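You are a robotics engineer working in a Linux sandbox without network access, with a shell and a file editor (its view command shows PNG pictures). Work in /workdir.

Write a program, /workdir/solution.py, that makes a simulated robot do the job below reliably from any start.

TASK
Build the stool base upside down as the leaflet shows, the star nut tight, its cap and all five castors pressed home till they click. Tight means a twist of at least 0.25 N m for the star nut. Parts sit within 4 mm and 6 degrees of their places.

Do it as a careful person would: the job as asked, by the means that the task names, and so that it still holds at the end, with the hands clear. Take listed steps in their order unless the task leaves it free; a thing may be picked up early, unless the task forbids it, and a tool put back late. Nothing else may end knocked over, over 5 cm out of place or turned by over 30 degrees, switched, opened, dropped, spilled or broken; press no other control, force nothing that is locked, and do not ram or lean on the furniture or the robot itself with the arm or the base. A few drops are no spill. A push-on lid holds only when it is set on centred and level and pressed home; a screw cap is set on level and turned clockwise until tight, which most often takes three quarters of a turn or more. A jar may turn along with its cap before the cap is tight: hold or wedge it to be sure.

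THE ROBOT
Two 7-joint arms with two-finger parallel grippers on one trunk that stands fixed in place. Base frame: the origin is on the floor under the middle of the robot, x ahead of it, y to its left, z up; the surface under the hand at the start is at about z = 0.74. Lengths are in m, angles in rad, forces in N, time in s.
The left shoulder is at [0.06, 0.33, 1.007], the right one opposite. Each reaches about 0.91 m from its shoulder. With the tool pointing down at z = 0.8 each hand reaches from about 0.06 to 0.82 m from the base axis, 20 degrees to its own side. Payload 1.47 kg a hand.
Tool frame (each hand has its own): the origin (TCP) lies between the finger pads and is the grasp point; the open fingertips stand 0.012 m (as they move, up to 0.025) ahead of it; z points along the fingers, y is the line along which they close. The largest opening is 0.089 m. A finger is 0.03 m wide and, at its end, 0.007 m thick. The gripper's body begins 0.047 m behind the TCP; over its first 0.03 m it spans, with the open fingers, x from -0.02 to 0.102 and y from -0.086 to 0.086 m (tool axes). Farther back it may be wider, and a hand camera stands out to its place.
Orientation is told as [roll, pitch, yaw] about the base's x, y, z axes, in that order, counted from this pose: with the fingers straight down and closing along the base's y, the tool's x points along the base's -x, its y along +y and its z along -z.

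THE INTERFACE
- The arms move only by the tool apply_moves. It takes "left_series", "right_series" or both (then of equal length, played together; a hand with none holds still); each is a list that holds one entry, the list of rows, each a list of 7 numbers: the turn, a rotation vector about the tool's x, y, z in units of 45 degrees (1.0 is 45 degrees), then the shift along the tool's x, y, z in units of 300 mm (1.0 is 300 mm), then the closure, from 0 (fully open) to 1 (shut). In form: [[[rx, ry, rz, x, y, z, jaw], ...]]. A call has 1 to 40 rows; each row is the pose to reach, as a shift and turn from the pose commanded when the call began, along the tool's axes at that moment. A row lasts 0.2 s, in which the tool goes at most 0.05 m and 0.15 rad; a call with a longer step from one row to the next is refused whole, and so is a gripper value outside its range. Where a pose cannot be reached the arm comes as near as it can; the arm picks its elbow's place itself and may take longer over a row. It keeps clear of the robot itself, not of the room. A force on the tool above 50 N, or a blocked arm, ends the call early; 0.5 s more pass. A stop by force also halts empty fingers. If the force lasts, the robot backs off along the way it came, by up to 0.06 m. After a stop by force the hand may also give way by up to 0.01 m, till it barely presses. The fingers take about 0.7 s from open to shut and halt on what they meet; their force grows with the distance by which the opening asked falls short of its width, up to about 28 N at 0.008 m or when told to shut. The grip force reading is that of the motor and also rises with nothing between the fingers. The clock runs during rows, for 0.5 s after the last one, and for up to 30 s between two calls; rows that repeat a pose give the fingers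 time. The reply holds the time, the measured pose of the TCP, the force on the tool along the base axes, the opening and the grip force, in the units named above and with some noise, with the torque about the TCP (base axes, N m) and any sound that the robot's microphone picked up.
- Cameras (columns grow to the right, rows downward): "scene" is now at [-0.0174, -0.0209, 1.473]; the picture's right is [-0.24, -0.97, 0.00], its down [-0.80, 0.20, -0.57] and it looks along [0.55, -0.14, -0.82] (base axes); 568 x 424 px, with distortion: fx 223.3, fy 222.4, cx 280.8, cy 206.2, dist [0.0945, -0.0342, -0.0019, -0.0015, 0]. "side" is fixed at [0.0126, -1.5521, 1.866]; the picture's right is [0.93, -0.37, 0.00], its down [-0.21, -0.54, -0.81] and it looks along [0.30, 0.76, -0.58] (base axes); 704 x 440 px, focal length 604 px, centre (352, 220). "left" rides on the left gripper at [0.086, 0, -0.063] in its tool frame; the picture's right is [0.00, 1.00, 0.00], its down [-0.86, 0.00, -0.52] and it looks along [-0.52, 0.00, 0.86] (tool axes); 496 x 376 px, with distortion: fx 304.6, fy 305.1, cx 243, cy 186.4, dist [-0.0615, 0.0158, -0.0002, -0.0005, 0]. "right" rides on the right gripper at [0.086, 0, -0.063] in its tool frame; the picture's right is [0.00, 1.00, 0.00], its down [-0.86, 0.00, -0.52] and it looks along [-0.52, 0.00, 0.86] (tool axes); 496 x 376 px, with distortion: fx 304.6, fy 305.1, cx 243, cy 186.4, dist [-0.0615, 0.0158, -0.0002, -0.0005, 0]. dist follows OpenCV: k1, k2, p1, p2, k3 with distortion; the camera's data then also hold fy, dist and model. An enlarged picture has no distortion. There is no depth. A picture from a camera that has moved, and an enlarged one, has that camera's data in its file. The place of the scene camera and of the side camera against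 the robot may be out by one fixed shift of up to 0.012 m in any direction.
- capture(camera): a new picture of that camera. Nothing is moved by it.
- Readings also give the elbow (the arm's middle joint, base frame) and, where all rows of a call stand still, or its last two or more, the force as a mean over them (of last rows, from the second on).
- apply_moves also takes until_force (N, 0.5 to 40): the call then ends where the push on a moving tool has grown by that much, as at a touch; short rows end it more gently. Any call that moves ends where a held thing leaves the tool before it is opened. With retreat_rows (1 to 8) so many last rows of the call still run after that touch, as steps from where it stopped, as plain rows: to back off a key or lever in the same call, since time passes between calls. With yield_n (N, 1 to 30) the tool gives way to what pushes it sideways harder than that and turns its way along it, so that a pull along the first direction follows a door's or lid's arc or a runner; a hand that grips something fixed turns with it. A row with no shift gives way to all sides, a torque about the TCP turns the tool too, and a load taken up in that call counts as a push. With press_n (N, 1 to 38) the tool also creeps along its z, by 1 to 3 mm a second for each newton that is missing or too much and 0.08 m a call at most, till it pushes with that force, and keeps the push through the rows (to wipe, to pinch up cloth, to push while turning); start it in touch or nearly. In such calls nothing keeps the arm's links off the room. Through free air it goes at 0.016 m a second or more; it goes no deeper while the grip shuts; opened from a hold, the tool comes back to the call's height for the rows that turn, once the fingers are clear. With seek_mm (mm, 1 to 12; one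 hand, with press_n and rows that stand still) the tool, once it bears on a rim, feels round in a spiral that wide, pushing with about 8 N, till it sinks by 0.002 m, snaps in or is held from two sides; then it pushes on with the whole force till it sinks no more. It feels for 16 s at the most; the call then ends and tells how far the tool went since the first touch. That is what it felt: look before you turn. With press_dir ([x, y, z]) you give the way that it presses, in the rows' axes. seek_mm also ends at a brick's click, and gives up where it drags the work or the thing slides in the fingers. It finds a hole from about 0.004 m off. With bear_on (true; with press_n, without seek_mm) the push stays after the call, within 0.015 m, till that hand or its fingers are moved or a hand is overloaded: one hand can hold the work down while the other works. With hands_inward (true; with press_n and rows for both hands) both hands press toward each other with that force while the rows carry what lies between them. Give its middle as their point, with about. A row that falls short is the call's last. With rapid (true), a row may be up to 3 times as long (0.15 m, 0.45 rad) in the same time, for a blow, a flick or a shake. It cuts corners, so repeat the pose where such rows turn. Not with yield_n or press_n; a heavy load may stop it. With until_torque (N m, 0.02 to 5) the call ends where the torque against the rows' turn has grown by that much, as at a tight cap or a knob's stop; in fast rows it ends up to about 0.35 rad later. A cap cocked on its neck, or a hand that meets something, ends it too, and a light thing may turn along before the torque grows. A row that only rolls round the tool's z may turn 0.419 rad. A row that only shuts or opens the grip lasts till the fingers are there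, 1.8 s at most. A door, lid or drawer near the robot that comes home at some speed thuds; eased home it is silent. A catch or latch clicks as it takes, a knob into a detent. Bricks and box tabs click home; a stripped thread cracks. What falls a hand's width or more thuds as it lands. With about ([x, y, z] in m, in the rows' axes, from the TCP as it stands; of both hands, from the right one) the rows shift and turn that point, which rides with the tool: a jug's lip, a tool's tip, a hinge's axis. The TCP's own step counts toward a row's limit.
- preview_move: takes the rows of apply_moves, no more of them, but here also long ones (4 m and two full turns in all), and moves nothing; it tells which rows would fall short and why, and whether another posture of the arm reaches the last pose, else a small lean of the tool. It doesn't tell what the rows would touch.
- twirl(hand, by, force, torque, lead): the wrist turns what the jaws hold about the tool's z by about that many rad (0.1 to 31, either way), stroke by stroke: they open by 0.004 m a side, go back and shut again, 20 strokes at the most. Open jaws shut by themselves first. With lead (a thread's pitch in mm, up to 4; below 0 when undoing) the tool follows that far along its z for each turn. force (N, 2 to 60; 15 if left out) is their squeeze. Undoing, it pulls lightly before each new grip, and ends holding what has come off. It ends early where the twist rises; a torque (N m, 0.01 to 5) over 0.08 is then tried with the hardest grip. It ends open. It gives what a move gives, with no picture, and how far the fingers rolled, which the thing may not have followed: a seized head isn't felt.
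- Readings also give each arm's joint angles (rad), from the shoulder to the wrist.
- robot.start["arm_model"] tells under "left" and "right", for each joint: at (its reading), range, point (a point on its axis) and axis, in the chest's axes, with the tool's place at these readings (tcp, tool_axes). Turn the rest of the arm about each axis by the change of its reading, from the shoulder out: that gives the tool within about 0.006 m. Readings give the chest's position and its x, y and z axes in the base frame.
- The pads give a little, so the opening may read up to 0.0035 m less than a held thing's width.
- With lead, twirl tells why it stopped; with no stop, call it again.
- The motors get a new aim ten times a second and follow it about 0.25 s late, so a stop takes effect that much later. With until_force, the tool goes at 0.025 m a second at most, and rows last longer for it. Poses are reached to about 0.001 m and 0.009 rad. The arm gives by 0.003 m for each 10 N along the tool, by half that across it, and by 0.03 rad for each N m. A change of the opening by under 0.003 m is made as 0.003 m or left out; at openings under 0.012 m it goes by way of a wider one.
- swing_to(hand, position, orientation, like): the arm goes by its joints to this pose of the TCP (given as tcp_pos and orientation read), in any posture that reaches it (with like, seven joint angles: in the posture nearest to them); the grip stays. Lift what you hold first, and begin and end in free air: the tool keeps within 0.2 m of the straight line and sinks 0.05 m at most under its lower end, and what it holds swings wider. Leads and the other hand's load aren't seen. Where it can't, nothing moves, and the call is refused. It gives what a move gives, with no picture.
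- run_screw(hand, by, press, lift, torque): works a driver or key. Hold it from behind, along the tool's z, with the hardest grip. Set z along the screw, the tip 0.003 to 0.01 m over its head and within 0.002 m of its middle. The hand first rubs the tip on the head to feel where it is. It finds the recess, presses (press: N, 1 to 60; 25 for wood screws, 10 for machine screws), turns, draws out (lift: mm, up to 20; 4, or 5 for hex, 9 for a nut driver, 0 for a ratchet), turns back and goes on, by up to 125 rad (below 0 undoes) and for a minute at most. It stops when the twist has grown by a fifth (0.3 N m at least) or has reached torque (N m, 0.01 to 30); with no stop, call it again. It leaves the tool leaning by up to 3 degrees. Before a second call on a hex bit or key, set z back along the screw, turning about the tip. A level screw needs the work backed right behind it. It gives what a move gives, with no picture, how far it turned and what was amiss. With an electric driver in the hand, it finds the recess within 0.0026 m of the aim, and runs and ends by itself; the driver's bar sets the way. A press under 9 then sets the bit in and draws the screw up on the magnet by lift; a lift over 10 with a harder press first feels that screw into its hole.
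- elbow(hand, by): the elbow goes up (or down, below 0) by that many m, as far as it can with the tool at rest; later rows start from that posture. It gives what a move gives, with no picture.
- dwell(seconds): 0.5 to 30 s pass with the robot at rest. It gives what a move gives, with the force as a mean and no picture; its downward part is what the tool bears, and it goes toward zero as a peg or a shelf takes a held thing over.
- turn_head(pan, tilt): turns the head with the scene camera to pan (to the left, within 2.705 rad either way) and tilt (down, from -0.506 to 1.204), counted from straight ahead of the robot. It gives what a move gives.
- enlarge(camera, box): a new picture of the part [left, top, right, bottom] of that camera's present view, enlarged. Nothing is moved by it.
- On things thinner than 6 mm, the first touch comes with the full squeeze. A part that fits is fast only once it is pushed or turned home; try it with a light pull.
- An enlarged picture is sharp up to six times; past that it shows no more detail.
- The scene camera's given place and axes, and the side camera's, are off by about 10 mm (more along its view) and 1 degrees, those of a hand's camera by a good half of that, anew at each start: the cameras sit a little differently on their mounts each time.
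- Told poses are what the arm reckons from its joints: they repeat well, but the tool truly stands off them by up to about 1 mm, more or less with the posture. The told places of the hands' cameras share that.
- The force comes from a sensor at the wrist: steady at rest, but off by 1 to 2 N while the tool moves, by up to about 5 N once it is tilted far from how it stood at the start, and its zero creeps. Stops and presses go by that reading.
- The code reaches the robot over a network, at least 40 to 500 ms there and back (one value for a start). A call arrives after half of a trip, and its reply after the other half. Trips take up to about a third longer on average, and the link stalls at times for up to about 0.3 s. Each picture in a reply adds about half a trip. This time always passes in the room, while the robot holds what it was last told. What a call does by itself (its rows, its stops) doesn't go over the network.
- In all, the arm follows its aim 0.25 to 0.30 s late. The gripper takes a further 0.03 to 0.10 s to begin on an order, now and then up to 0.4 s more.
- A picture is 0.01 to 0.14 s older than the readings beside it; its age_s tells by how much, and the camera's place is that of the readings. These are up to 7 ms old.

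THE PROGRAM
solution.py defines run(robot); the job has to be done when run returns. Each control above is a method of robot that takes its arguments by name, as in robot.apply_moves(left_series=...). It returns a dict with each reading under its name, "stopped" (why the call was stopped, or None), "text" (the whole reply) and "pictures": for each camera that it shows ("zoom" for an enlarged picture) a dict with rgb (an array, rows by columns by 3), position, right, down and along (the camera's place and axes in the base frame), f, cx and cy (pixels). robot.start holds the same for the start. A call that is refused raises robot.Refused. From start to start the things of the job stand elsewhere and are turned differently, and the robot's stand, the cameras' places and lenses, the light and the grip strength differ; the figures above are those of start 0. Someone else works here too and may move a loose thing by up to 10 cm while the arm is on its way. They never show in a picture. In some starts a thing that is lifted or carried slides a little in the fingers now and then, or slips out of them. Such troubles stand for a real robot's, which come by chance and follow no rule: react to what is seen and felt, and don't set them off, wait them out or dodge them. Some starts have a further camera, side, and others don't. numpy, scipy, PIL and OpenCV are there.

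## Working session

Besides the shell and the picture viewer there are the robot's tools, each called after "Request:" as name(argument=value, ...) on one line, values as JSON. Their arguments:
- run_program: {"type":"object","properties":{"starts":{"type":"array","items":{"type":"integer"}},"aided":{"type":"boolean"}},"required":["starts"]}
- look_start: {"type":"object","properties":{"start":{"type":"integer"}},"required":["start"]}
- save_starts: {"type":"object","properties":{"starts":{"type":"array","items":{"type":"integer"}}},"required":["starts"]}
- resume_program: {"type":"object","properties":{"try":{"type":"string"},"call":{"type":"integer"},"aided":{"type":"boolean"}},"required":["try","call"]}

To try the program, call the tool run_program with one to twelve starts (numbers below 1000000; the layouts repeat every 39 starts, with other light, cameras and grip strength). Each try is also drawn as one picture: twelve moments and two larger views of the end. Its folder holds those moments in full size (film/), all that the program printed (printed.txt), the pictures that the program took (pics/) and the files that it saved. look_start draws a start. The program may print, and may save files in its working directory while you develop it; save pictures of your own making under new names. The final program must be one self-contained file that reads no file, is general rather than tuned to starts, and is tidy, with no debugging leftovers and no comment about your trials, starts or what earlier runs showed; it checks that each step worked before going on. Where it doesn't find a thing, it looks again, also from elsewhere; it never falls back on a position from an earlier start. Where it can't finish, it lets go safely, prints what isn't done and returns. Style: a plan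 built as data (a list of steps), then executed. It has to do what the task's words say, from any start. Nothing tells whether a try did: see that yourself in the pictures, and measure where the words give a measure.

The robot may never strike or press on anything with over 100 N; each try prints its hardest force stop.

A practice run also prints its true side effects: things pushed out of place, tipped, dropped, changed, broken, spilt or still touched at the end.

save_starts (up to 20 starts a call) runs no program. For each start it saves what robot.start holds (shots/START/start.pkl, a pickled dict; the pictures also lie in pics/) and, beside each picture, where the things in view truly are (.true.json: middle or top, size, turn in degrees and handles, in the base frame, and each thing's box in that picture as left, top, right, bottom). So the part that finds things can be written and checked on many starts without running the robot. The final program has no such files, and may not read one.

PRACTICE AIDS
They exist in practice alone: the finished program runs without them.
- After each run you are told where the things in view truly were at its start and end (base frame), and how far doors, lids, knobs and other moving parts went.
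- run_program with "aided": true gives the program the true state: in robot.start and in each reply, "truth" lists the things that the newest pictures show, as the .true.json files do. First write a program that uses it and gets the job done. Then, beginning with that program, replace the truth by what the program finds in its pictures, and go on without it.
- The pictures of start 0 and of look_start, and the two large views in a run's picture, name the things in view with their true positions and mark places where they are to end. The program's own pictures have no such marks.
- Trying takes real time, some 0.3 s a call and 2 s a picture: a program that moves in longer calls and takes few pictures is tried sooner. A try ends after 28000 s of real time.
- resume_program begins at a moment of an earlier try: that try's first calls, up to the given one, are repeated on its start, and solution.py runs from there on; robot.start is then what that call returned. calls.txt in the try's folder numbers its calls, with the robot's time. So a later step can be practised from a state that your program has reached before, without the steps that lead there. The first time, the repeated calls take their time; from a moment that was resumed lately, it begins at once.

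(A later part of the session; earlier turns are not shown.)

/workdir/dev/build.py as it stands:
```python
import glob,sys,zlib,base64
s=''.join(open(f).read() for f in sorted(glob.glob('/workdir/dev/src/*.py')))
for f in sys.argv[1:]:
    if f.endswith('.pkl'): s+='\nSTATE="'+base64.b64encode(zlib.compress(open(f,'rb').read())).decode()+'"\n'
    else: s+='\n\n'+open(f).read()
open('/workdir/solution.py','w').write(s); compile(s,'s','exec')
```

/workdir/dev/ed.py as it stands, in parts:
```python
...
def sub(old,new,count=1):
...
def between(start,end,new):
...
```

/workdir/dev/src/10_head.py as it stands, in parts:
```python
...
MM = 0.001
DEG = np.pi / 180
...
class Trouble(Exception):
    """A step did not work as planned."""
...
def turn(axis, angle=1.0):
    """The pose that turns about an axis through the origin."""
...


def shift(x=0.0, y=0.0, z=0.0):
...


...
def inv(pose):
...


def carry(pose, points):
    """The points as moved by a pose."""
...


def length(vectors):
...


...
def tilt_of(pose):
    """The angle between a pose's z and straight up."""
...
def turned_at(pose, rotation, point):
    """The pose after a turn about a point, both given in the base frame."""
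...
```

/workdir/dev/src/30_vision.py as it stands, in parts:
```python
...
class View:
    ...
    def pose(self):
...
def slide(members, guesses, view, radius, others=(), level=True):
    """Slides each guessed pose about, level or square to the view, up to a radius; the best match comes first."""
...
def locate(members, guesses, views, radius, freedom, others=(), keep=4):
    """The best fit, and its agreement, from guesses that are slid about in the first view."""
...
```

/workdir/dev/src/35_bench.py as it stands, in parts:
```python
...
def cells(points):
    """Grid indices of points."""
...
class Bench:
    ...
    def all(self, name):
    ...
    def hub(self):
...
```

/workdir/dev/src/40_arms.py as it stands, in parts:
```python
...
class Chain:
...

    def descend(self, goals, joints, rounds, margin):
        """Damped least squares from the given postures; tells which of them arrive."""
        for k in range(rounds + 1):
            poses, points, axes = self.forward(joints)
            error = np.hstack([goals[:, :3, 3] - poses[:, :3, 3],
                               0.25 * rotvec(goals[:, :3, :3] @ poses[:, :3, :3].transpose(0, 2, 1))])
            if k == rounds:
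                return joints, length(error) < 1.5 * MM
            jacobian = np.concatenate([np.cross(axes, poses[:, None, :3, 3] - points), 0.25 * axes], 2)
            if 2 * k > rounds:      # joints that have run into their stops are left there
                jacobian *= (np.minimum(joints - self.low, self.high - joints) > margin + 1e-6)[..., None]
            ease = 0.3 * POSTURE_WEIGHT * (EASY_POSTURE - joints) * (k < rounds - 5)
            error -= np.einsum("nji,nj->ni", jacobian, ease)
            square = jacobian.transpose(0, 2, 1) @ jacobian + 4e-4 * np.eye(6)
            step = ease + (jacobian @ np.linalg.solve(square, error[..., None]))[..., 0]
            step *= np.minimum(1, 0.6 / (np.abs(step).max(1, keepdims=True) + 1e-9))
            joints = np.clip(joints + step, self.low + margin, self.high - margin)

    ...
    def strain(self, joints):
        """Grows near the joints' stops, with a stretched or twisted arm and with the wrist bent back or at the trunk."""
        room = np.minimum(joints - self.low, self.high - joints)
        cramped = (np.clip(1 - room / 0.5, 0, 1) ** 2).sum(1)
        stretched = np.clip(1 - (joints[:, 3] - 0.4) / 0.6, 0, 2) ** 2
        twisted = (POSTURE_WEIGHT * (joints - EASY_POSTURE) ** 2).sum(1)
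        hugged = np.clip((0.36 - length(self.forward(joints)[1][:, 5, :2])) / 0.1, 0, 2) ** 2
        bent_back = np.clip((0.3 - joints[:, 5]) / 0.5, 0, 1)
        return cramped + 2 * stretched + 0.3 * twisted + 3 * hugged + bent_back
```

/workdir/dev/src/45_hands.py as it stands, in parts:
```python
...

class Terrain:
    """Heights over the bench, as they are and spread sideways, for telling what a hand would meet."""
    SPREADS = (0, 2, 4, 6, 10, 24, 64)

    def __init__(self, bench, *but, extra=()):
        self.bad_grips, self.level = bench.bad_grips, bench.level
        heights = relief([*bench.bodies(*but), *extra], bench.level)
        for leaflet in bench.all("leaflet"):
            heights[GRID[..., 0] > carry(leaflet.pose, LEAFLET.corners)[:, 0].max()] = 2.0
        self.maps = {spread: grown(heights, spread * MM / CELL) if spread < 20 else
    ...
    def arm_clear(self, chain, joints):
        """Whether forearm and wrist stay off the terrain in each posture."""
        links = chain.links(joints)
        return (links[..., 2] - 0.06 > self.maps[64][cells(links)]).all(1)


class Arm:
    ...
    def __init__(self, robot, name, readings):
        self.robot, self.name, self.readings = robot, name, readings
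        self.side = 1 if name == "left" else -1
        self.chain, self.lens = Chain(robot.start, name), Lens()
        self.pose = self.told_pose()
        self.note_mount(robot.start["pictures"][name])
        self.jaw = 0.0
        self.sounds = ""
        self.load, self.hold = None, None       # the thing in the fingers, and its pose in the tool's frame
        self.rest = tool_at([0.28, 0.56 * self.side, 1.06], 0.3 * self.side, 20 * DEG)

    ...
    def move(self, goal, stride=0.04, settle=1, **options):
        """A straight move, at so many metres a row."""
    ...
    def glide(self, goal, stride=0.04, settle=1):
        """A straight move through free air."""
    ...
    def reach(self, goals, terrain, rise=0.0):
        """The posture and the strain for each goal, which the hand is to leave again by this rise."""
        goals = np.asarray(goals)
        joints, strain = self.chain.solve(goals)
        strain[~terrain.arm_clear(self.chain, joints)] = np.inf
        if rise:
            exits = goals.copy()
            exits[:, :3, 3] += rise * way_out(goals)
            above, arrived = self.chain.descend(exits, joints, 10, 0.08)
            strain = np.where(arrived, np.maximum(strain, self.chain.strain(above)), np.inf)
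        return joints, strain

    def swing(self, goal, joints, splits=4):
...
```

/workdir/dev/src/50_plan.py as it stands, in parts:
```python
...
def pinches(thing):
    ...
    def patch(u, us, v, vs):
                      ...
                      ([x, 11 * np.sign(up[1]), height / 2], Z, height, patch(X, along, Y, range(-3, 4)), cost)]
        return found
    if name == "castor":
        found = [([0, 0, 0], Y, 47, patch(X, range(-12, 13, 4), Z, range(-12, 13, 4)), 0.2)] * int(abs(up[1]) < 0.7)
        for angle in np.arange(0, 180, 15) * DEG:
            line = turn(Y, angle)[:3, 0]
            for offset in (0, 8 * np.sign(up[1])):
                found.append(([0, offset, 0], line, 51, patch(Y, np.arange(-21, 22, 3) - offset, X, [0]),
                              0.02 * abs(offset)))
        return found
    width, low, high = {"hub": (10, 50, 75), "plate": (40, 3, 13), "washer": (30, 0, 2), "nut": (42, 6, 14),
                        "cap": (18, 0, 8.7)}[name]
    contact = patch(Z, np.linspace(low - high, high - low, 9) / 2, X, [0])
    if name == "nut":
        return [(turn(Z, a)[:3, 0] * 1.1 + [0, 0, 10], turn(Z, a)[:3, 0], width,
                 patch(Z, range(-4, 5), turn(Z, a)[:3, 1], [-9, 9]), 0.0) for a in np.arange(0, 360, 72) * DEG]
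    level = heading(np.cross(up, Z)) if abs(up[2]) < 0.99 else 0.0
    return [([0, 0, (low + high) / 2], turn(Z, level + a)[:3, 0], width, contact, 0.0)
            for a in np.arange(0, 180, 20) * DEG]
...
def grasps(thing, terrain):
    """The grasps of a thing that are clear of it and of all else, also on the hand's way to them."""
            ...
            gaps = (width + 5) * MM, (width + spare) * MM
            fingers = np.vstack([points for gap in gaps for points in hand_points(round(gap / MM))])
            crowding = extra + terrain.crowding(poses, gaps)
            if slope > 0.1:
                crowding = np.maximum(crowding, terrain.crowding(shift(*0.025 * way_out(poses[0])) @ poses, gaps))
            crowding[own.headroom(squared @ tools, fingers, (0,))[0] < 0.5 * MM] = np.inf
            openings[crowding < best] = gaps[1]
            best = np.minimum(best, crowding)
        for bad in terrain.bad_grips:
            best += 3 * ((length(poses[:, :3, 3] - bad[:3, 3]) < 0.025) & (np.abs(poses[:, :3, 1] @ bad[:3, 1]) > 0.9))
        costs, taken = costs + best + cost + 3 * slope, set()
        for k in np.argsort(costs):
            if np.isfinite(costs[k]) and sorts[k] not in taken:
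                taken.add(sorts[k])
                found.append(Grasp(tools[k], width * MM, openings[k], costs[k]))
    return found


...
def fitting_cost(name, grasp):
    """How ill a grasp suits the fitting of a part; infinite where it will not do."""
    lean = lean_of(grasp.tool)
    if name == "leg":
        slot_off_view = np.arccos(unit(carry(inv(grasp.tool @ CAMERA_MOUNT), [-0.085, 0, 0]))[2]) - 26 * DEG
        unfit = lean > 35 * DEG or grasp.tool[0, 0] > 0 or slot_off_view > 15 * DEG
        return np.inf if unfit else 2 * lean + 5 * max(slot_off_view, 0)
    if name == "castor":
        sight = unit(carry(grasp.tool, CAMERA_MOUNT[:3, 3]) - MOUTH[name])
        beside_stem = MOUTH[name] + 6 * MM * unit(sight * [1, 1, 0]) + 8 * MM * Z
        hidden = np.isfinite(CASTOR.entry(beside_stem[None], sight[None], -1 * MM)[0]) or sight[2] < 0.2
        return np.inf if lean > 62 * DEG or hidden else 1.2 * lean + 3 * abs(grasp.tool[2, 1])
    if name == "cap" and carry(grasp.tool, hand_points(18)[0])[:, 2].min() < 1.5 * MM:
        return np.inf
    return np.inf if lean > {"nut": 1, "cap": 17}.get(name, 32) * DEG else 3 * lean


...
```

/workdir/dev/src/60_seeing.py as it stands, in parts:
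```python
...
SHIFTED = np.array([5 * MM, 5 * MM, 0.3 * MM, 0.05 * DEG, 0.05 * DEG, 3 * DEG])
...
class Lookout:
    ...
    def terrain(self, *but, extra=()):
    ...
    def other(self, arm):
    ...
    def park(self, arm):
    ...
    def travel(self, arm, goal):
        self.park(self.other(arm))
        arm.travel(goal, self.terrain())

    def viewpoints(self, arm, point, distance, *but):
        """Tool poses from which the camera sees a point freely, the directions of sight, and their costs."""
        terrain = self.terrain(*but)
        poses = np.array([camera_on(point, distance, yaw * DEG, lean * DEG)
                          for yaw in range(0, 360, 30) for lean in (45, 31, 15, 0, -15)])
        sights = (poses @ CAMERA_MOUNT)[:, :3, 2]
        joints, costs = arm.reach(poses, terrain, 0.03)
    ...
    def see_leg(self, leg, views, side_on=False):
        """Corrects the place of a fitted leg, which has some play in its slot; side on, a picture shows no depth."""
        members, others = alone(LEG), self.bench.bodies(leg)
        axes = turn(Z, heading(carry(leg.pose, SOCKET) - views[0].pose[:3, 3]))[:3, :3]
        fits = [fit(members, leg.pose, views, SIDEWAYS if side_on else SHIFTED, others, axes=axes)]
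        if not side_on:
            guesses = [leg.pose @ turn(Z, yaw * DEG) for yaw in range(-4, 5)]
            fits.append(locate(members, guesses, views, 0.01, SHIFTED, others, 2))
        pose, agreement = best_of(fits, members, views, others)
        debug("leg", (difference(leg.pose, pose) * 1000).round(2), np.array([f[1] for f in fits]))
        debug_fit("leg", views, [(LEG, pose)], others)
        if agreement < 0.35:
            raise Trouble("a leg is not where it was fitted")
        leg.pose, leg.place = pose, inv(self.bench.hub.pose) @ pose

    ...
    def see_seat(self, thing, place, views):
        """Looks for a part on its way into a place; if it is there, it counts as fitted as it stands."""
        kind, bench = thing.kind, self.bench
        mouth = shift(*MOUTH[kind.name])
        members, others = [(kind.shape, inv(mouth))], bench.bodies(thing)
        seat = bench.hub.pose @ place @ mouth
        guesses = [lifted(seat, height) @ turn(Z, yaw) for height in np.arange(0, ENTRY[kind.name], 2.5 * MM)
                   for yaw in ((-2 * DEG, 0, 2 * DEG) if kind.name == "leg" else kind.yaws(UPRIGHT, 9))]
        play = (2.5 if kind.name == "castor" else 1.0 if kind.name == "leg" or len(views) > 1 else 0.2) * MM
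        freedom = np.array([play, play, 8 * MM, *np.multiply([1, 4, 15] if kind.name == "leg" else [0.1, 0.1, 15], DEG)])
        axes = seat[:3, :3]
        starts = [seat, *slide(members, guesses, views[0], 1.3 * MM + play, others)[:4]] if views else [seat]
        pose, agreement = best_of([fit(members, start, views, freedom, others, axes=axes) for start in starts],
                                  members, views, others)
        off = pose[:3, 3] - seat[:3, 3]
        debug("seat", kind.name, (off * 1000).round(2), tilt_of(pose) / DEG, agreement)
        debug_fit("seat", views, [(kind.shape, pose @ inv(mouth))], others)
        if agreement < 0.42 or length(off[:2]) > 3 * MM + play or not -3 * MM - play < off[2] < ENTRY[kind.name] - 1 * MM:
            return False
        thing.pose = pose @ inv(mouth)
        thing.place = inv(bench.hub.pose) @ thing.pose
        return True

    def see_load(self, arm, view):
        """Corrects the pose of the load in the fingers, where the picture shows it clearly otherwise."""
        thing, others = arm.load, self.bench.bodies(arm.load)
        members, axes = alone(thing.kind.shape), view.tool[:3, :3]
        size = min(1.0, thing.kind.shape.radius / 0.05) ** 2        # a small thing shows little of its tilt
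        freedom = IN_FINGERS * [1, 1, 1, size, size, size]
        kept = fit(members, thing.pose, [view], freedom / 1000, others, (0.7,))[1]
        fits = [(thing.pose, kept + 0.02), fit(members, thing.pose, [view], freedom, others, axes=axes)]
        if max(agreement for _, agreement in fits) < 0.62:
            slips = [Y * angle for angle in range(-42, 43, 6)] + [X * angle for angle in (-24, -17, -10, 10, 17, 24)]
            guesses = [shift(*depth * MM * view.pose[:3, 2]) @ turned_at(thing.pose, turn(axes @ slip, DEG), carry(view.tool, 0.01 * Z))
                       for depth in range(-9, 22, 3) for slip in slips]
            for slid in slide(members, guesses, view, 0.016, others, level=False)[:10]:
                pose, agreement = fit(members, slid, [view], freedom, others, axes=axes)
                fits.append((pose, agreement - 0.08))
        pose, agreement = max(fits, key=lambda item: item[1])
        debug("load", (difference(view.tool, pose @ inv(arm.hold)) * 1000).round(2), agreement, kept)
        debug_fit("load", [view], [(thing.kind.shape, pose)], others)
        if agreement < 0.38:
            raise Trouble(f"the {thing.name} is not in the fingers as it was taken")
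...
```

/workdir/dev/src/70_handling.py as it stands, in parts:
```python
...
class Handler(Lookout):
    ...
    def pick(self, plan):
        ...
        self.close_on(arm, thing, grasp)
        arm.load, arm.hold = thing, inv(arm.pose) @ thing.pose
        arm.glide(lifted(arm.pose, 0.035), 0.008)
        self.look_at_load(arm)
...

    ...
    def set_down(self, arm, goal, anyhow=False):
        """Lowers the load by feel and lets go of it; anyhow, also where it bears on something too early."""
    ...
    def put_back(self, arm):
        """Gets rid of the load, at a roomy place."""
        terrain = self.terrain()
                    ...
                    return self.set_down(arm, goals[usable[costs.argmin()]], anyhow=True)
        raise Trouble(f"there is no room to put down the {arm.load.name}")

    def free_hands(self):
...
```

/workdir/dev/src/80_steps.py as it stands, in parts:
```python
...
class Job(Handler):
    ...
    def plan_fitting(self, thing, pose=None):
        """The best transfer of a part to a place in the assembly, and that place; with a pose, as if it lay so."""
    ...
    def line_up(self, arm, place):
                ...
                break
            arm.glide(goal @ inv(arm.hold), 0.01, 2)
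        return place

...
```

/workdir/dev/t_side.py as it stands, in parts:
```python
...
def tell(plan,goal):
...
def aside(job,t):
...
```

```bash
cd /workdir/dev; cat > p2.py <<'E'
from ed import *
between("            slips = [Y * angle for angle in range(-42, 43, 6)]","            for slid in slide(",
'''            rolls = (-24, -17, -10, 10, 17, 24) if thing.name == "leg" else ()
            slips = [Y * angle for angle in range(-42, 43, 6)] + [X * angle for angle in rolls]
            turned = [turned_at(thing.pose, turn(axes @ slip, DEG), carry(view.tool, 0.01 * Z)) for slip in slips]
            guesses = [shift(*depth * MM * view.pose[:3, 2]) @ pose for depth in range(-9, 34, 3) for pose in turned]
''')
# last resort for a load
sub("        self.load, self.hold = None, None       # the thing in the fingers, and its pose in the tool's frame\n",
    "        self.load, self.hold = None, None       # the thing in the fingers, and its pose in the tool's frame\n"
    "        self.source = None                      # where the load was taken from\n"
    "        self.bad_goals = []                     # tool poses to which the arm found no way\n")
sub("        arm.load, arm.hold = thing, inv(arm.pose) @ thing.pose\n","        arm.load, arm.hold, arm.source = thing, inv(arm.pose) @ pose, pose\n")
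sub('''        raise Trouble(f"there is no room to put down the {arm.load.name}")
''','''        self.set_down(arm, arm.source, anyhow=True)
''')
sub('"""Gets rid of the load, at a roomy place."""','"""Gets rid of the load, at a roomy place or else where it came from."""')
# other shoulder
sub('''    def descend(self, goals''','''    def off_other_shoulder(self, joints):
        return length(self.links(joints) - self.points[0] * [1, -1, 1]).min(1)

    def descend(self, goals''')
sub('''        return cramped + 2 * stretched + 0.3 * twisted + 3 * hugged + bent_back
''','''        crossed = np.clip((0.29 - self.off_other_shoulder(joints)) / 0.06, 0, 2) ** 2
        return cramped + 2 * stretched + 0.3 * twisted + 3 * hugged + bent_back + 2 * crossed
''')
sub('"""Grows near the joints\' stops, with a stretched or twisted arm and with the wrist bent back or at the trunk."""',
    '"""Grows near the joints\' stops, with the arm stretched, twisted or crossed, the wrist bent back or at the trunk."""')
sub('''        """Whether forearm and wrist stay off the terrain in each posture."""
        links = chain.links(joints)
        return (links[..., 2] - 0.06 > self.maps[64][cells(links)]).all(1)
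''','''        """Whether forearm and wrist stay off the terrain and off the other shoulder in each posture."""
        links = chain.links(joints)
        return (links[..., 2] - 0.06 > self.maps[64][cells(links)]).all(1) & (chain.off_other_shoulder(joints) > 0.22)
''')
# failures
sub('''class Terrain:
''','''def shunning(tools, failures, radius):
    """The cost of trying tool poses much like some that have failed; after three failures they are given up."""
    counts = np.zeros(len(tools))
    for failure in failures:
        alike = np.abs((tools[:, :3, 1:3] * failure[:3, 1:3]).sum(1)).min(1) > 0.85
        counts += alike & (length(tools[:, :3, 3] - failure[:3, 3]) < radius)
    return np.where(counts < 3, 3 * counts, np.inf)


class Terrain:
''')
between("        for bad in terrain.bad_grips:","        for k in np.argsort(costs):\n            if np.isfinite(costs[k]) and sorts",
"        costs, taken = costs + best + cost + 3 * slope + shunning(poses, terrain.bad_grips, 0.025), set()\n")
sub('''            strain = np.where(arrived, np.maximum(strain, self.chain.strain(above)), np.inf)
        return joints, strain
''','''            strain = np.where(arrived, np.maximum(strain, self.chain.strain(above)), np.inf)
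        return joints, strain + shunning(goals, self.bad_goals, 0.08)
''')
sub('''        self.park(self.other(arm))
        arm.travel(goal, self.terrain())
''','''        self.park(self.other(arm))
        load = arm.load
        try:
            arm.travel(goal, self.terrain())
        except Trouble:
            if arm.load is load:
                arm.bad_goals.append(goal)
            raise
''')
sub("            arm.glide(goal @ inv(arm.hold), 0.01, 2)\n","            arm.move(goal @ inv(arm.hold), 0.005, 2, until_force=7)\n")
# seat of a castor
sub('''        axes = seat[:3, :3]
        starts = [seat, *slide(members, guesses, views[0], 1.3 * MM + play, others)[:4]] if views else [seat]
''','''        axes, stray = seat[:3, :3], 0.013 if kind.name == "castor" else 1.3 * MM + play     # a push may shift the base
        starts = [seat, *slide(members, guesses, views[0], stray, others)[:4]] if views else [seat]
''')
sub("length(off[:2]) > 3 * MM + play or","length(off[:2]) > stray + 1.7 * MM or")
sub('''            guesses = [leg.pose @ turn(Z, yaw * DEG) for yaw in range(-4, 5)]
            fits.append(locate(members, guesses, views, 0.01, SHIFTED, others, 2))''',
'''            guesses = [leg.pose @ turn(Z, yaw * DEG) for yaw in range(-6, 7)]
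            fits.append(locate(members, guesses, views, 0.016, SHIFTED, others, 3))''')
# stem
sub('''                              0.02 * abs(offset)))
        return found
''','''                              0.02 * abs(offset)))
        return found + [([17, 0, -43], line, 10, patch(Z, range(-8, 9, 2), X, [0]), 5.0) for line in (X, Y)]
''')
sub("return np.inf if lean > 62 * DEG or hidden else","return np.inf if lean > 62 * DEG or hidden or grasp.width < 0.02 else")
E
python3 p2.py
cat > t.py <<'E'
from t_side import *
job=load('021_start170','end');b=job.bench
for t in b.things:
    if t.name=='castor' and t.free:
        print(t.middle,tilt_of(t.pose)/DEG,t.pose[2,:3]);g=grasps(t,job.terrain(t));print(len(g));aside(job,t)
job=load('021_start176','end');b=job.bench
for t in b.things:
    if t.name=='castor' and t.free:
        print(t.middle,tilt_of(t.pose)/DEG,t.pose[2,:3]);r=job.plan_fitting(t)
        if r: tell(r[0],b.hub.pose@r[1])
        aside(job,t)
E
python3 t.py
```

```text
[0.481 0.141 0.765] 118.28505879754759 [-0.881  0.008 -0.474]
12
 aside 314 8.0 s
   none
 aside 157 14.7 s
   left cost 5.09 pick lean 15 slope 0.01 place lean 15 slope 0.01 tilt 118 at [0.516 0.296 0.772] tcp in thing [  2.547   0.    -56.613] w 10.0
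[ 0.309 -0.262  0.763] 89.99738067620552 [-0. -1.  0.]
plan castor [ 0.3094 -0.2622  0.7635] 7.505
   right cost 7.51 pick lean 45 slope 0.0 place lean 47 slope 0.26 tilt 0 at [0.679 0.077 0.803] tcp in thing [  1.55  -22.472   5.783] w 51.0
 aside 336 10.4 s
   right cost 0.23 pick lean 0 slope 0.0 place lean 0 slope 0.0 tilt 90 at [ 0.394 -0.538  0.77 ] tcp in thing [ 0.    -5.467  0.   ] w 51.0
```

```bash
cd /workdir/dev; python3 build.py
```

```text
(no output)
```

Request:
run_program(starts=[222,223,225,227,228,229,232,233,209,211,215,221])

```text
start 222: the program ran to its end; ended at 1921 s after 715 calls; force stops 0; side effects: none; picture: runs/022_start222/film.png
truly, at the start (base frame, m): base hub middle [0.696, -0.141, 0.778], turned -169.0 degrees; base leg middle [0.467, 0.372, 0.759], turned -105.0 degrees; base leg middle [0.589, -0.01, 0.759], turned 12.0 degrees; base leg middle [0.572, 0.188, 0.759], turned 78.0 degrees; base leg middle [0.753, 0.407, 0.759], turned -162.0 degrees; base leg middle [0.671, 0.194, 0.759], turned 99.0 degrees; clamp plate middle [0.849, -0.382, 0.747], turned -168.0 degrees; hub washer middle [0.76, 0.11, 0.759], turned -93.0 degrees; star nut middle [0.781, 0.006, 0.747], turned 48.0 degrees; thread cap middle [0.487, 0.125, 0.746], turned 159.0 degrees; grey castor middle [0.548, -0.156, 0.764], turned -60.0 degrees; grey castor middle [0.561, -0.609, 0.764], turned 4.0 degrees; grey castor middle [0.709, -0.333, 0.764], turned 77.0 degrees; grey castor middle [0.566, -0.271, 0.764], turned 14.0 degrees; grey castor middle [0.677, -0.558, 0.764], turned 60.0 degrees; castor block middle [0.546, -0.425, 0.754], turned -90.0 degrees
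truly, at the end (base frame, m): base hub middle [0.588, -0.097, 0.778], turned -72.0 degrees; base leg middle [0.626, -0.213, 0.759], turned -72.0 degrees; base leg middle [0.492, -0.029, 0.759], turned 144.0 degrees; base leg middle [0.492, -0.17, 0.759], turned -144.0 degrees; base leg middle [0.709, -0.098, 0.759], turned 0.0 degrees; base leg middle [0.625, 0.016, 0.759], turned 72.0 degrees; clamp plate middle [0.589, -0.099, 0.785], turned -179.0 degrees; hub washer middle [0.589, -0.099, 0.792], turned -137.0 degrees; star nut middle [0.589, -0.099, 0.801], turned 69.0 degrees; thread cap middle [0.589, -0.099, 0.815], turned -142.0 degrees; grey castor middle [0.416, 0.01, 0.789], turned -161.0 degrees; grey castor middle [0.656, 0.101, 0.789], turned 60.0 degrees; grey castor middle [0.792, -0.085, 0.789], turned 59.0 degrees; grey castor middle [0.429, -0.23, 0.789], turned -101.0 degrees; grey castor middle [0.664, -0.29, 0.789], turned -21.0 degrees; castor block middle [0.546, -0.425, 0.754], turned -90.0 degrees
lay the clamp plate over the stud: the base is not where it was seen
all steps are done

start 223: the program ran to its end; ended at 1591 s after 611 calls; force stops 0; side effects: none; picture: runs/022_start223/film.png
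truly, at the start (base frame, m): base hub middle [0.322, -0.036, 0.778], turned 168.0 degrees; base leg middle [0.296, 0.189, 0.759], turned 103.0 degrees; base leg middle [0.283, 0.389, 0.759], turned 117.0 degrees; base leg middle [0.39, 0.349, 0.759], turned 95.0 degrees; base leg middle [0.459, 0.459, 0.759], turned -90.0 degrees; base leg middle [0.512, 0.374, 0.759], turned 90.0 degrees; clamp plate middle [0.638, -0.364, 0.747], turned -13.0 degrees; hub washer middle [0.613, 0.309, 0.759], turned -119.0 degrees; star nut middle [0.384, 0.181, 0.747], turned 68.0 degrees; thread cap middle [0.582, 0.077, 0.746], turned 107.0 degrees; grey castor middle [0.552, -0.221, 0.764], turned 2.0 degrees; grey castor middle [0.315, -0.498, 0.764], turned -82.0 degrees; grey castor middle [0.478, 0.027, 0.764], turned -50.0 degrees; grey castor middle [0.279, -0.179, 0.764], turned -58.0 degrees; grey castor middle [0.503, -0.109, 0.764], turned 105.0 degrees; castor block middle [0.346, -0.325, 0.754], turned -90.0 degrees
truly, at the end (base frame, m): base hub middle [0.41, -0.018, 0.778], turned -150.0 degrees; base leg middle [0.456, 0.091, 0.759], turned 67.0 degrees; base leg middle [0.304, -0.079, 0.759], turned -150.0 degrees; base leg middle [0.434, -0.136, 0.759], turned -77.0 degrees; base leg middle [0.318, 0.06, 0.759], turned 139.0 degrees; base leg middle [0.527, -0.031, 0.759], turned -5.0 degrees; clamp plate middle [0.407, -0.02, 0.785], turned -28.0 degrees; hub washer middle [0.408, -0.019, 0.792], turned -15.0 degrees; star nut middle [0.408, -0.019, 0.801], turned -20.0 degrees; thread cap middle [0.408, -0.019, 0.815], turned 96.0 degrees; grey castor middle [0.456, -0.224, 0.789], turned -73.0 degrees; grey castor middle [0.47, 0.164, 0.789],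 turned 163.0 degrees; grey castor middle [0.616, -0.03, 0.789], turned 28.0 degrees; grey castor middle [0.244, -0.131, 0.789], turned -72.0 degrees; grey castor middle [0.275, 0.101, 0.789], turned -34.0 degrees; castor block middle [0.346, -0.325, 0.754], turned -90.0 degrees
press the five castors home: the right hand cannot reach its goal
press the five castors home: the right hand cannot reach its goal
all steps are done

start 225: the program ran to its end; ended at 1433 s after 648 calls; force stops 0; side effects: none; picture: runs/022_start225/film.png
truly, at the start (base frame, m): base hub middle [0.523, -0.1, 0.778], turned -173.0 degrees; base leg middle [0.406, 0.255, 0.759], turned 91.0 degrees; base leg middle [0.521, 0.341, 0.759], turned -79.0 degrees; base leg middle [0.498, 0.045, 0.759], turned -30.0 degrees; base leg middle [0.632, 0.267, 0.759], turned 78.0 degrees; base leg middle [0.714, 0.102, 0.759], turned -164.0 degrees; clamp plate middle [0.686, -0.485, 0.747], turned 85.0 degrees; hub washer middle [0.765, 0.211, 0.759], turned -88.0 degrees; star nut middle [0.646, -0.042, 0.747], turned 160.0 degrees; thread cap middle [0.479, 0.215, 0.746], turned 79.0 degrees; grey castor middle [0.586, -0.222, 0.764], turned -95.0 degrees; grey castor middle [0.404, -0.116, 0.764], turned 9.0 degrees; grey castor middle [0.748, -0.106, 0.764], turned -44.0 degrees; grey castor middle [0.688, -0.267, 0.764], turned -118.0 degrees; grey castor middle [0.464, -0.263, 0.764], turned -112.0 degrees; castor block middle [0.496, -0.425, 0.754], turned -90.0 degrees
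truly, at the end (base frame, m): base hub middle [0.557, 0.043, 0.778], turned -84.0 degrees; base leg middle [0.478, 0.13, 0.759], turned 131.0 degrees; base leg middle [0.57, -0.079, 0.759], turned -84.0 degrees; base leg middle [0.675, 0.016, 0.759], turned -12.0 degrees; base leg middle [0.619, 0.144, 0.759], turned 59.0 degrees; base leg middle [0.448, -0.008, 0.759], turned -156.0 degrees; clamp plate middle [0.557, 0.041, 0.785], turned 104.0 degrees; hub washer middle [0.557, 0.04, 0.792], turned -173.0 degrees; star nut middle [0.557, 0.04, 0.801], turned -32.0 degrees; thread cap middle [0.557, 0.04, 0.815], turned 39.0 degrees; grey castor middle [0.736, -0.01, 0.789], turned -140.0 degrees; grey castor middle [0.394, -0.043, 0.789], turned -20.0 degrees; grey castor middle [0.592, -0.159, 0.789], turned -20.0 degrees; grey castor middle [0.654, 0.223, 0.789], turned 100.0 degrees; grey castor middle [0.431, 0.171, 0.789], turned -80.0 degrees; castor block middle [0.496, -0.425, 0.754], turned -90.0 degrees
lay the washer on the plate: the washer slipped out of the fingers
lay the washer on the plate: the fingers did not close on the washer
all steps are done

start 227: the program ran to its end; ended at 2371 s after 920 calls; force stops 0; side effects: none; picture: runs/022_start227/film.png
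truly, at the start (base frame, m): base hub middle [0.547, -0.094, 0.778], turned -102.0 degrees; base leg middle [0.314, 0.083, 0.759], turned -81.0 degrees; base leg middle [0.245, 0.077, 0.759], turned -87.0 degrees; base leg middle [0.377, 0.196, 0.759], turned 90.0 degrees; base leg middle [0.441, 0.22, 0.759], turned 91.0 degrees; base leg middle [0.518, 0.278, 0.759], turned 93.0 degrees; clamp plate middle [0.554, -0.358, 0.747], turned -106.0 degrees; hub washer middle [0.612, 0.219, 0.759], turned -79.0 degrees; star nut middle [0.407, -0.004, 0.747], turned 164.0 degrees; thread cap middle [0.795, 0.115, 0.746], turned -175.0 degrees; grey castor middle [0.413, -0.13, 0.764], turned 58.0 degrees; grey castor middle [0.382, -0.57, 0.764], turned -161.0 degrees; grey castor middle [0.292, -0.109, 0.764], turned -36.0 degrees; grey castor middle [0.381, -0.249, 0.765], turned -11.0 degrees; grey castor middle [0.311, -0.243, 0.764], turned 74.0 degrees; peg board middle [0.6, 0.283, 0.752], turned -79.0 degrees
truly, at the end (base frame, m): base hub middle [0.423, 0.042, 0.778], turned -45.0 degrees; base leg middle [0.531, 0.095, 0.759], turned 28.0 degrees; base leg middle [0.37, -0.067, 0.759], turned -117.0 degrees; base leg middle [0.51, -0.045, 0.759], turned -45.0 degrees; base leg middle [0.405, 0.158, 0.759], turned 99.0 degrees; base leg middle [0.306, 0.058, 0.759], turned 171.0 degrees; clamp plate middle [0.425, 0.039, 0.785], turned 160.0 degrees; hub washer middle [0.425, 0.04, 0.792], turned -73.0 degrees; star nut middle [0.425, 0.04, 0.801], turned -16.0 degrees; thread cap middle [0.425, 0.04, 0.815], turned 72.0 degrees; grey castor middle [0.345, -0.146, 0.789], turned -53.0 degrees; grey castor middle [0.242, 0.057, 0.789], turned -53.0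 degrees; grey castor middle [0.387, 0.218, 0.789], turned -113.0 degrees; grey castor middle [0.553, -0.086, 0.789], turned 127.0 degrees; grey castor middle [0.604, 0.144, 0.789], turned 67.0 degrees; castor block middle [0.346, -0.425, 0.754], turned -90.0 degrees
press the five castors home: the right hand did not get where it was sent (out of reach)
press the five castors home: the right hand did not get where it was sent (out of reach)
press the five castors home: the left hand did not get where it was sent (out of reach)
press the five castors home: the left hand did not get where it was sent (out of reach)
press the five castors home: the right hand cannot reach its goal
press the five castors home: the left hand did not get where it was sent (out of reach)
all steps are done

start 228: the program ran to its end; ended at 1236 s after 545 calls; force stops 0; side effects: none; picture: runs/022_start228/film.png
truly, at the start (base frame, m): base hub middle [0.567, -0.025, 0.778], turned -3.0 degrees; base leg middle [0.289, 0.133, 0.759], turned 84.0 degrees; base leg middle [0.373, 0.324, 0.759], turned 71.0 degrees; base leg middle [0.454, 0.108, 0.759], turned -11.0 degrees; base leg middle [0.472, 0.315, 0.759], turned 87.0 degrees; base leg middle [0.561, 0.282, 0.759], turned 95.0 degrees; clamp plate middle [0.702, -0.27, 0.747], turned 105.0 degrees; hub washer middle [0.637, 0.225, 0.759], turned -97.0 degrees; star nut middle [0.56, 0.441, 0.747], turned 165.0 degrees; thread cap middle [0.613, 0.093, 0.746], turned -72.0 degrees; grey castor middle [0.299, -0.53, 0.764], turned -59.0 degrees; grey castor middle [0.556, -0.203, 0.764], turned -151.0 degrees; grey castor middle [0.431, -0.532, 0.764], turned 34.0 degrees; grey castor middle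 [0.307, -0.084, 0.764], turned 71.0 degrees; grey castor middle [0.449, -0.217, 0.764], turned 17.0 degrees; castor block middle [0.396, -0.375, 0.754], turned -90.0 degrees
truly, at the end (base frame, m): base hub middle [0.479, -0.042, 0.778], turned 100.0 degrees; base leg middle [0.563, -0.124, 0.759], turned -45.0 degrees; base leg middle [0.36, -0.023, 0.759], turned 172.0 degrees; base leg middle [0.424, -0.147, 0.759], turned -117.0 degrees; base leg middle [0.584, 0.016, 0.759], turned 28.0 degrees; base leg middle [0.458, 0.078, 0.759], turned 99.0 degrees; clamp plate middle [0.479, -0.04, 0.785], turned 151.0 degrees; hub washer middle [0.478, -0.04, 0.792], turned 133.0 degrees; star nut middle [0.478, -0.04, 0.801], turned -134.0 degrees; thread cap middle [0.478, -0.04, 0.815], turned -105.0 degrees; grey castor middle [0.44, 0.138, 0.789], turned -113.0 degrees; grey castor middle [0.39, -0.23, 0.789], turned -93.0 degrees; grey castor middle [0.606, -0.189, 0.789], turned -133.0 degrees; grey castor middle [0.298, -0.02, 0.789], turned -33.0 degrees; grey castor middle [0.651, 0.067, 0.789], turned 87.0 degrees; castor block middle [0.396, -0.375, 0.754], turned -90.0 degrees
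all steps are done

start 229: the program ran to its end; ended at 1456 s after 675 calls; force stops 0; side effects: none; picture: runs/022_start229/film.png
truly, at the start (base frame, m): base hub middle [0.476, 0.039, 0.778], turned 95.0 degrees; base leg middle [0.392, 0.292, 0.759], turned -99.0 degrees; base leg middle [0.475, 0.369, 0.759], turned 88.0 degrees; base leg middle [0.531, 0.374, 0.759], turned 90.0 degrees; base leg middle [0.593, 0.183, 0.759], turned -150.0 degrees; base leg middle [0.639, 0.363, 0.759], turned -72.0 degrees; clamp plate middle [0.695, -0.259, 0.747], turned -173.0 degrees; hub washer middle [0.752, 0.22, 0.759], turned -93.0 degrees; star nut middle [0.783, 0.458, 0.747], turned 55.0 degrees; thread cap middle [0.75, 0.034, 0.746], turned 71.0 degrees; grey castor middle [0.604, -0.101, 0.764], turned 91.0 degrees; grey castor middle [0.48, -0.099, 0.764], turned 91.0 degrees; grey castor middle [0.626, 0.074, 0.764], turned -77.0 degrees; grey castor middle [0.466, -0.189, 0.764], turned 15.0 degrees; grey castor middle [0.563, -0.188, 0.764], turned 69.0 degrees; castor block middle [0.496, -0.325, 0.754], turned -90.0 degrees
truly, at the end (base frame, m): base hub middle [0.546, 0.053, 0.778], turned 76.0 degrees; base leg middle [0.576, 0.172, 0.759], turned 76.0 degrees; base leg middle [0.667, 0.063, 0.759], turned 3.0 degrees; base leg middle [0.591, -0.056, 0.759], turned -69.0 degrees; base leg middle [0.446, 0.121, 0.759], turned 147.0 degrees; base leg middle [0.454, -0.021, 0.759], turned -141.0 degrees; clamp plate middle [0.547, 0.056, 0.785], turned -32.0 degrees; hub washer middle [0.547, 0.055, 0.792], turned -127.0 degrees; star nut middle [0.547, 0.055, 0.801], turned 177.0 degrees; thread cap middle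 [0.547, 0.055, 0.815], turned -165.0 degrees; grey castor middle [0.727, 0.072, 0.789], turned 164.0 degrees; grey castor middle [0.4, -0.083, 0.789], turned -75.0 degrees; grey castor middle [0.37, 0.155, 0.789], turned -154.0 degrees; grey castor middle [0.607, -0.137, 0.789], turned -135.0 degrees; grey castor middle [0.595, 0.26, 0.789], turned 85.0 degrees; castor block middle [0.496, -0.325, 0.754], turned -90.0 degrees
find the parts: the hub was not seen well enough to calibrate on
drop the five legs into the hub: the leg slipped out of the fingers
all steps are done

start 232: the program ran to its end; ended at 1448 s after 582 calls; force stops 0; side effects: none; picture: runs/022_start232/film.png
truly, at the start (base frame, m): base hub middle [0.432, -0.07, 0.778], turned -48.0 degrees; base leg middle [0.355, 0.302, 0.759], turned 83.0 degrees; base leg middle [0.419, 0.352, 0.759], turned 89.0 degrees; base leg middle [0.531, 0.064, 0.759], turned 174.0 degrees; base leg middle [0.54, 0.249, 0.759], turned 159.0 degrees; base leg middle [0.405, 0.144, 0.759], turned -165.0 degrees; clamp plate middle [0.752, -0.342, 0.747], turned -94.0 degrees; hub washer middle [0.71, 0.297, 0.759], turned -86.0 degrees; star nut middle [0.699, 0.043, 0.747], turned -33.0 degrees; thread cap middle [0.563, 0.331, 0.746], turned -26.0 degrees; grey castor middle [0.533, -0.471, 0.764], turned 159.0 degrees; grey castor middle [0.508, -0.204, 0.764], turned 61.0 degrees; grey castor middle [0.58, -0.101, 0.764], turned -107.0 degrees; grey castor middle [0.653, -0.216, 0.764], turned -162.0 degrees; grey castor middle [0.699, -0.069, 0.764], turned 38.0 degrees; castor block middle [0.446, -0.325, 0.754], turned -90.0 degrees
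truly, at the end (base frame, m): base hub middle [0.509, -0.033, 0.778], turned 75.0 degrees; base leg middle [0.553, -0.143, 0.759], turned -69.0 degrees; base leg middle [0.629, -0.025, 0.759], turned 3.0 degrees; base leg middle [0.409, 0.035, 0.759], turned 147.0 degrees; base leg middle [0.416, -0.105, 0.759], turned -142.0 degrees; base leg middle [0.542, 0.085, 0.759], turned 74.0 degrees; clamp plate middle [0.509, -0.03, 0.785], turned -131.0 degrees; hub washer middle [0.51, -0.03, 0.792], turned 95.0 degrees; star nut middle [0.51, -0.031, 0.801], turned -31.0 degrees; thread cap middle [0.51, -0.031, 0.815], turned -124.0 degrees; grey castor middle [0.594, -0.217, 0.789], turned -17.0 degrees; grey castor middle [0.355, -0.167, 0.789], turned -97.0 degrees; grey castor middle [0.569, 0.171, 0.789], turned 64.0 degrees; grey castor middle [0.355, 0.063, 0.789], turned -57.0 degrees; grey castor middle [0.718, -0.014, 0.789], turned 26.0 degrees; castor block middle [0.446, -0.325, 0.754], turned -90.0 degrees
drop the five legs into the hub: the fingers did not close on the leg
all steps are done

start 233: the program ran to its end; ended at 1674 s after 659 calls; force stops 0; side effects: none; picture: runs/022_start233/film.png
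truly, at the start (base frame, m): base hub middle [0.719, 0.151, 0.778], turned -141.0 degrees; base leg middle [0.48, 0.5, 0.759], turned -178.0 degrees; base leg middle [0.457, 0.207, 0.759], turned -65.0 degrees; base leg middle [0.546, 0.243, 0.759], turned -90.0 degrees; base leg middle [0.595, 0.352, 0.759], turned 89.0 degrees; base leg middle [0.655, 0.448, 0.759], turned -90.0 degrees; clamp plate middle [0.762, -0.281, 0.747], turned -2.0 degrees; hub washer middle [0.755, 0.285, 0.759], turned -80.0 degrees; star nut middle [0.576, 0.101, 0.747], turned 13.0 degrees; thread cap middle [0.712, 0.542, 0.746], turned 110.0 degrees; grey castor middle [0.677, -0.389, 0.764], turned 74.0 degrees; grey castor middle [0.758, -0.125, 0.764], turned 7.0 degrees; grey castor middle [0.56, -0.011, 0.764], turned -177.0 degrees; grey castor middle [0.416, -0.12, 0.764], turned 97.0 degrees; grey castor middle [0.607, -0.171, 0.764], turned -39.0 degrees; peg board middle [0.744, 0.349, 0.752], turned -80.0 degrees
truly, at the end (base frame, m): base hub middle [0.547, 0.016, 0.778], turned -75.0 degrees; base leg middle [0.448, -0.052, 0.759], turned -146.0 degrees; base leg middle [0.455, 0.089, 0.759], turned 141.0 degrees; base leg middle [0.591, 0.126, 0.759], turned 70.0 degrees; base leg middle [0.58, -0.102, 0.759], turned -74.0 degrees; base leg middle [0.668, 0.008, 0.759], turned -2.0 degrees; clamp plate middle [0.548, 0.014, 0.785], turned 72.0 degrees; hub washer middle [0.549, 0.014, 0.792], turned -27.0 degrees; star nut middle [0.548, 0.014, 0.801], turned 39.0 degrees; thread cap middle [0.548, 0.014, 0.815], turned 149.0 degrees; grey castor middle [0.752, 0.018, 0.789], turned 55.0 degrees; grey castor middle [0.612, -0.185, 0.789], turned -43.0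 degrees; grey castor middle [0.382, 0.132, 0.789], turned -163.0 degrees; grey castor middle [0.382, -0.109, 0.789], turned -103.0 degrees; grey castor middle [0.615, 0.212, 0.789], turned 97.0 degrees; castor block middle [0.496, -0.325, 0.754], turned -90.0 degrees
drop the five legs into the hub: the leg is no longer where it was
all steps are done

start 209: the program ran to its end; ended at 1181 s after 574 calls; force stops 0; side effects: none; picture: runs/022_start209/film.png
truly, at the start (base frame, m): base hub middle [0.518, -0.244, 0.778], turned 0.0 degrees; base leg middle [0.466, 0.324, 0.759], turned 87.0 degrees; base leg middle [0.548, 0.145, 0.759], turned 95.0 degrees; base leg middle [0.665, -0.137, 0.759], turned -174.0 degrees; base leg middle [0.646, 0.225, 0.759], turned 63.0 degrees; base leg middle [0.713, 0.015, 0.759], turned 148.0 degrees; clamp plate middle [0.767, -0.276, 0.747], turned -85.0 degrees; hub washer middle [0.777, 0.129, 0.759], turned -83.0 degrees; star nut middle [0.752, 0.406, 0.747], turned 70.0 degrees; grey castor middle [0.646, -0.261, 0.764], turned 145.0 degrees; grey castor middle [0.635, -0.373, 0.764], turned -137.0 degrees; grey castor middle [0.746, -0.431, 0.764], turned -110.0 degrees; grey castor middle [0.756, -0.533, 0.764], turned -88.0 degrees; grey castor middle [0.738, -0.632, 0.764], turned 64.0 degrees; castor block middle [0.546, -0.475, 0.754], turned -90.0 degrees
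truly, at the end (base frame, m): base hub middle [0.586, -0.008, 0.778], turned 145.0 degrees; base leg middle [0.704, -0.005, 0.759], turned 1.0 degrees; base leg middle [0.623, -0.12, 0.759], turned -71.0 degrees; base leg middle [0.486, 0.063, 0.759], turned 145.0 degrees; base leg middle [0.62, 0.108, 0.759], turned 73.0 degrees; base leg middle [0.488, -0.079, 0.759], turned -143.0 degrees; clamp plate middle [0.583, -0.006, 0.785], turned -44.0 degrees; hub washer middle [0.584, -0.007, 0.792], turned -4.0 degrees; star nut middle [0.584, -0.007, 0.801], turned -42.0 degrees; thread cap middle [0.584, -0.007, 0.815], turned 46.0 degrees; grey castor middle [0.444, -0.124, 0.789], turned 1.0 degrees; grey castor middle [0.44, 0.111, 0.789], turned 21.0 degrees; grey castor middle [0.645, 0.195, 0.789], turned 79.0 degrees; grey castor middle [0.632, -0.197, 0.789], turned -160.0 degrees; grey castor middle [0.764, 0.002, 0.789], turned 159.0 degrees; castor block middle [0.546, -0.475, 0.754], turned -90.0 degrees
all steps are done

start 211: the program ran to its end; ended at 1540 s after 651 calls; force stops 0; side effects: none; picture: runs/022_start211/film.png
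truly, at the start (base frame, m): base hub middle [0.558, -0.065, 0.778], turned -135.0 degrees; base leg middle [0.521, 0.09, 0.759], turned 9.0 degrees; base leg middle [0.477, 0.225, 0.759], turned -122.0 degrees; base leg middle [0.585, 0.255, 0.759], turned 95.0 degrees; base leg middle [0.694, 0.225, 0.759], turned -69.0 degrees; base leg middle [0.811, 0.384, 0.759], turned -1.0 degrees; clamp plate middle [0.683, -0.236, 0.747], turned -159.0 degrees; hub washer middle [0.829, 0.172, 0.759], turned -83.0 degrees; star nut middle [0.696, -0.043, 0.747], turned 112.0 degrees; thread cap middle [0.738, 0.037, 0.746], turned 19.0 degrees; grey castor middle [0.711, -0.41, 0.764], turned 117.0 degrees; grey castor middle [0.72, -0.549, 0.764], turned 6.0 degrees; grey castor middle [0.523, -0.227, 0.764], turned 107.0 degrees; grey castor middle [0.451, -0.561, 0.764], turned -24.0 degrees; grey castor middle [0.589, -0.59, 0.764], turned -113.0 degrees; castor block middle [0.546, -0.425, 0.754], turned -90.0 degrees
truly, at the end (base frame, m): base hub middle [0.597, -0.095, 0.778], turned -4.0 degrees; base leg middle [0.508, -0.018, 0.759], turned 140.0 degrees; base leg middle [0.497, -0.158, 0.759], turned -149.0 degrees; base leg middle [0.719, -0.106, 0.759], turned -5.0 degrees; base leg middle [0.647, 0.015, 0.759], turned 67.0 degrees; base leg middle [0.628, -0.212, 0.759], turned -76.0 degrees; clamp plate middle [0.6, -0.095, 0.785], turned 164.0 degrees; hub washer middle [0.6, -0.096, 0.792], turned -30.0 degrees; star nut middle [0.6, -0.095, 0.801], turned 127.0 degrees; thread cap middle [0.6, -0.095, 0.815], turned -45.0 degrees; grey castor middle [0.681, 0.099, 0.789], turned 75.0 degrees; grey castor middle [0.661, -0.291, 0.789], turned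 -23.0 degrees; grey castor middle [0.434, -0.213, 0.789], turned -86.0 degrees; grey castor middle [0.803, -0.1, 0.789], turned 55.0 degrees; grey castor middle [0.466, 0.034, 0.789], turned 15.0 degrees; castor block middle [0.546, -0.425, 0.754], turned -90.0 degrees
drop the five legs into the hub: the leg slipped out of the fingers
press the five castors home: the castor slipped out of the fingers
all steps are done

start 215: the program ran to its end; ended at 1513 s after 599 calls; force stops 0; side effects: none; picture: runs/022_start215/film.png
truly, at the start (base frame, m): base hub middle [0.394, -0.106, 0.778], turned -60.0 degrees; base leg middle [0.391, 0.086, 0.759], turned 86.0 degrees; base leg middle [0.381, 0.287, 0.759], turned 87.0 degrees; base leg middle [0.499, 0.275, 0.759], turned 99.0 degrees; base leg middle [0.647, -0.059, 0.759], turned 69.0 degrees; base leg middle [0.567, 0.284, 0.759], turned 88.0 degrees; clamp plate middle [0.774, -0.387, 0.747], turned -62.0 degrees; hub washer middle [0.742, 0.237, 0.759], turned -118.0 degrees; star nut middle [0.556, 0.062, 0.747], turned -75.0 degrees; thread cap middle [0.529, 0.13, 0.746], turned 124.0 degrees; grey castor middle [0.323, -0.267, 0.764], turned -113.0 degrees; grey castor middle [0.496, -0.541, 0.764], turned 102.0 degrees; grey castor middle [0.533, -0.091, 0.764], turned 92.0 degrees; grey castor middle [0.374, -0.557, 0.764], turned 38.0 degrees; grey castor middle [0.493, -0.243, 0.764], turned -149.0 degrees; castor block middle [0.43, -0.368, 0.754], turned -96.0 degrees
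truly, at the end (base frame, m): base hub middle [0.517, -0.051, 0.778], turned -117.0 degrees; base leg middle [0.398, -0.033, 0.759], turned 170.0 degrees; base leg middle [0.601, -0.137, 0.759], turned -45.0 degrees; base leg middle [0.498, 0.066, 0.759], turned 98.0 degrees; base leg middle [0.462, -0.16, 0.759], turned -117.0 degrees; base leg middle [0.622, 0.003, 0.759], turned 28.0 degrees; clamp plate middle [0.516, -0.053, 0.785], turned -17.0 degrees; hub washer middle [0.516, -0.053, 0.792], turned -127.0 degrees; star nut middle [0.516, -0.053, 0.801], turned -26.0 degrees; thread cap middle [0.516, -0.053, 0.815], turned 172.0 degrees; grey castor middle [0.704, 0.034, 0.789], turned -11.0 degrees; grey castor middle [0.337, -0.029, 0.789], turned -32.0 degrees; grey castor middle [0.476, 0.128, 0.789], turned -131.0 degrees; grey castor middle [0.67, -0.188, 0.789], turned 8.0 degrees; grey castor middle [0.433, -0.241, 0.789], turned -71.0 degrees; castor block middle [0.43, -0.368, 0.754], turned -96.0 degrees
press the five castors home: the right hand cannot reach its goal
all steps are done

start 221: the program ran to its end; ended at 1454 s after 598 calls; force stops 0; side effects: none; picture: runs/022_start221/film.png
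truly, at the start (base frame, m): base hub middle [0.673, -0.051, 0.778], turned 86.0 degrees; base leg middle [0.477, 0.29, 0.759], turned -102.0 degrees; base leg middle [0.565, 0.443, 0.759], turned -100.0 degrees; base leg middle [0.555, 0.113, 0.759], turned -88.0 degrees; base leg middle [0.707, 0.097, 0.759], turned -171.0 degrees; base leg middle [0.665, 0.273, 0.759], turned 103.0 degrees; clamp plate middle [0.725, -0.411, 0.747], turned -2.0 degrees; hub washer middle [0.803, 0.18, 0.759], turned -85.0 degrees; star nut middle [0.571, 0.311, 0.747], turned -178.0 degrees; thread cap middle [0.733, 0.336, 0.746], turned 151.0 degrees; grey castor middle [0.493, -0.103, 0.764], turned -133.0 degrees; grey castor middle [0.468, -0.516, 0.764], turned -157.0 degrees; grey castor middle [0.723, -0.211, 0.764], turned -119.0 degrees; grey castor middle [0.575, -0.209, 0.764], turned -169.0 degrees; grey castor middle [0.875, -0.336, 0.764], turned 32.0 degrees; castor block middle [0.546, -0.375, 0.754], turned -90.0 degrees
truly, at the end (base frame, m): base hub middle [0.595, -0.055, 0.778], turned 73.0 degrees; base leg middle [0.636, -0.165, 0.759], turned -71.0 degrees; base leg middle [0.716, -0.05, 0.759], turned 1.0 degrees; base leg middle [0.498, 0.016, 0.759], turned 145.0 degrees; base leg middle [0.63, 0.062, 0.759], turned 73.0 degrees; base leg middle [0.501, -0.126, 0.759], turned -142.0 degrees; clamp plate middle [0.596, -0.052, 0.785], turned -101.0 degrees; hub washer middle [0.596, -0.052, 0.792], turned -82.0 degrees; star nut middle [0.596, -0.052, 0.801], turned 13.0 degrees; thread cap middle [0.596, -0.052, 0.815], turned 33.0 degrees; grey castor middle [0.667, 0.129, 0.789], turned -19.0 degrees; grey castor middle [0.458, -0.171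, 0.789], turned 1.0 degrees; grey castor middle [0.451, 0.064, 0.789], turned 21.0 degrees; grey castor middle [0.776, -0.043, 0.789], turned 161.0 degrees; grey castor middle [0.669, -0.223, 0.789], turned 59.0 degrees; castor block middle [0.546, -0.375, 0.754], turned -90.0 degrees
all steps are done
```

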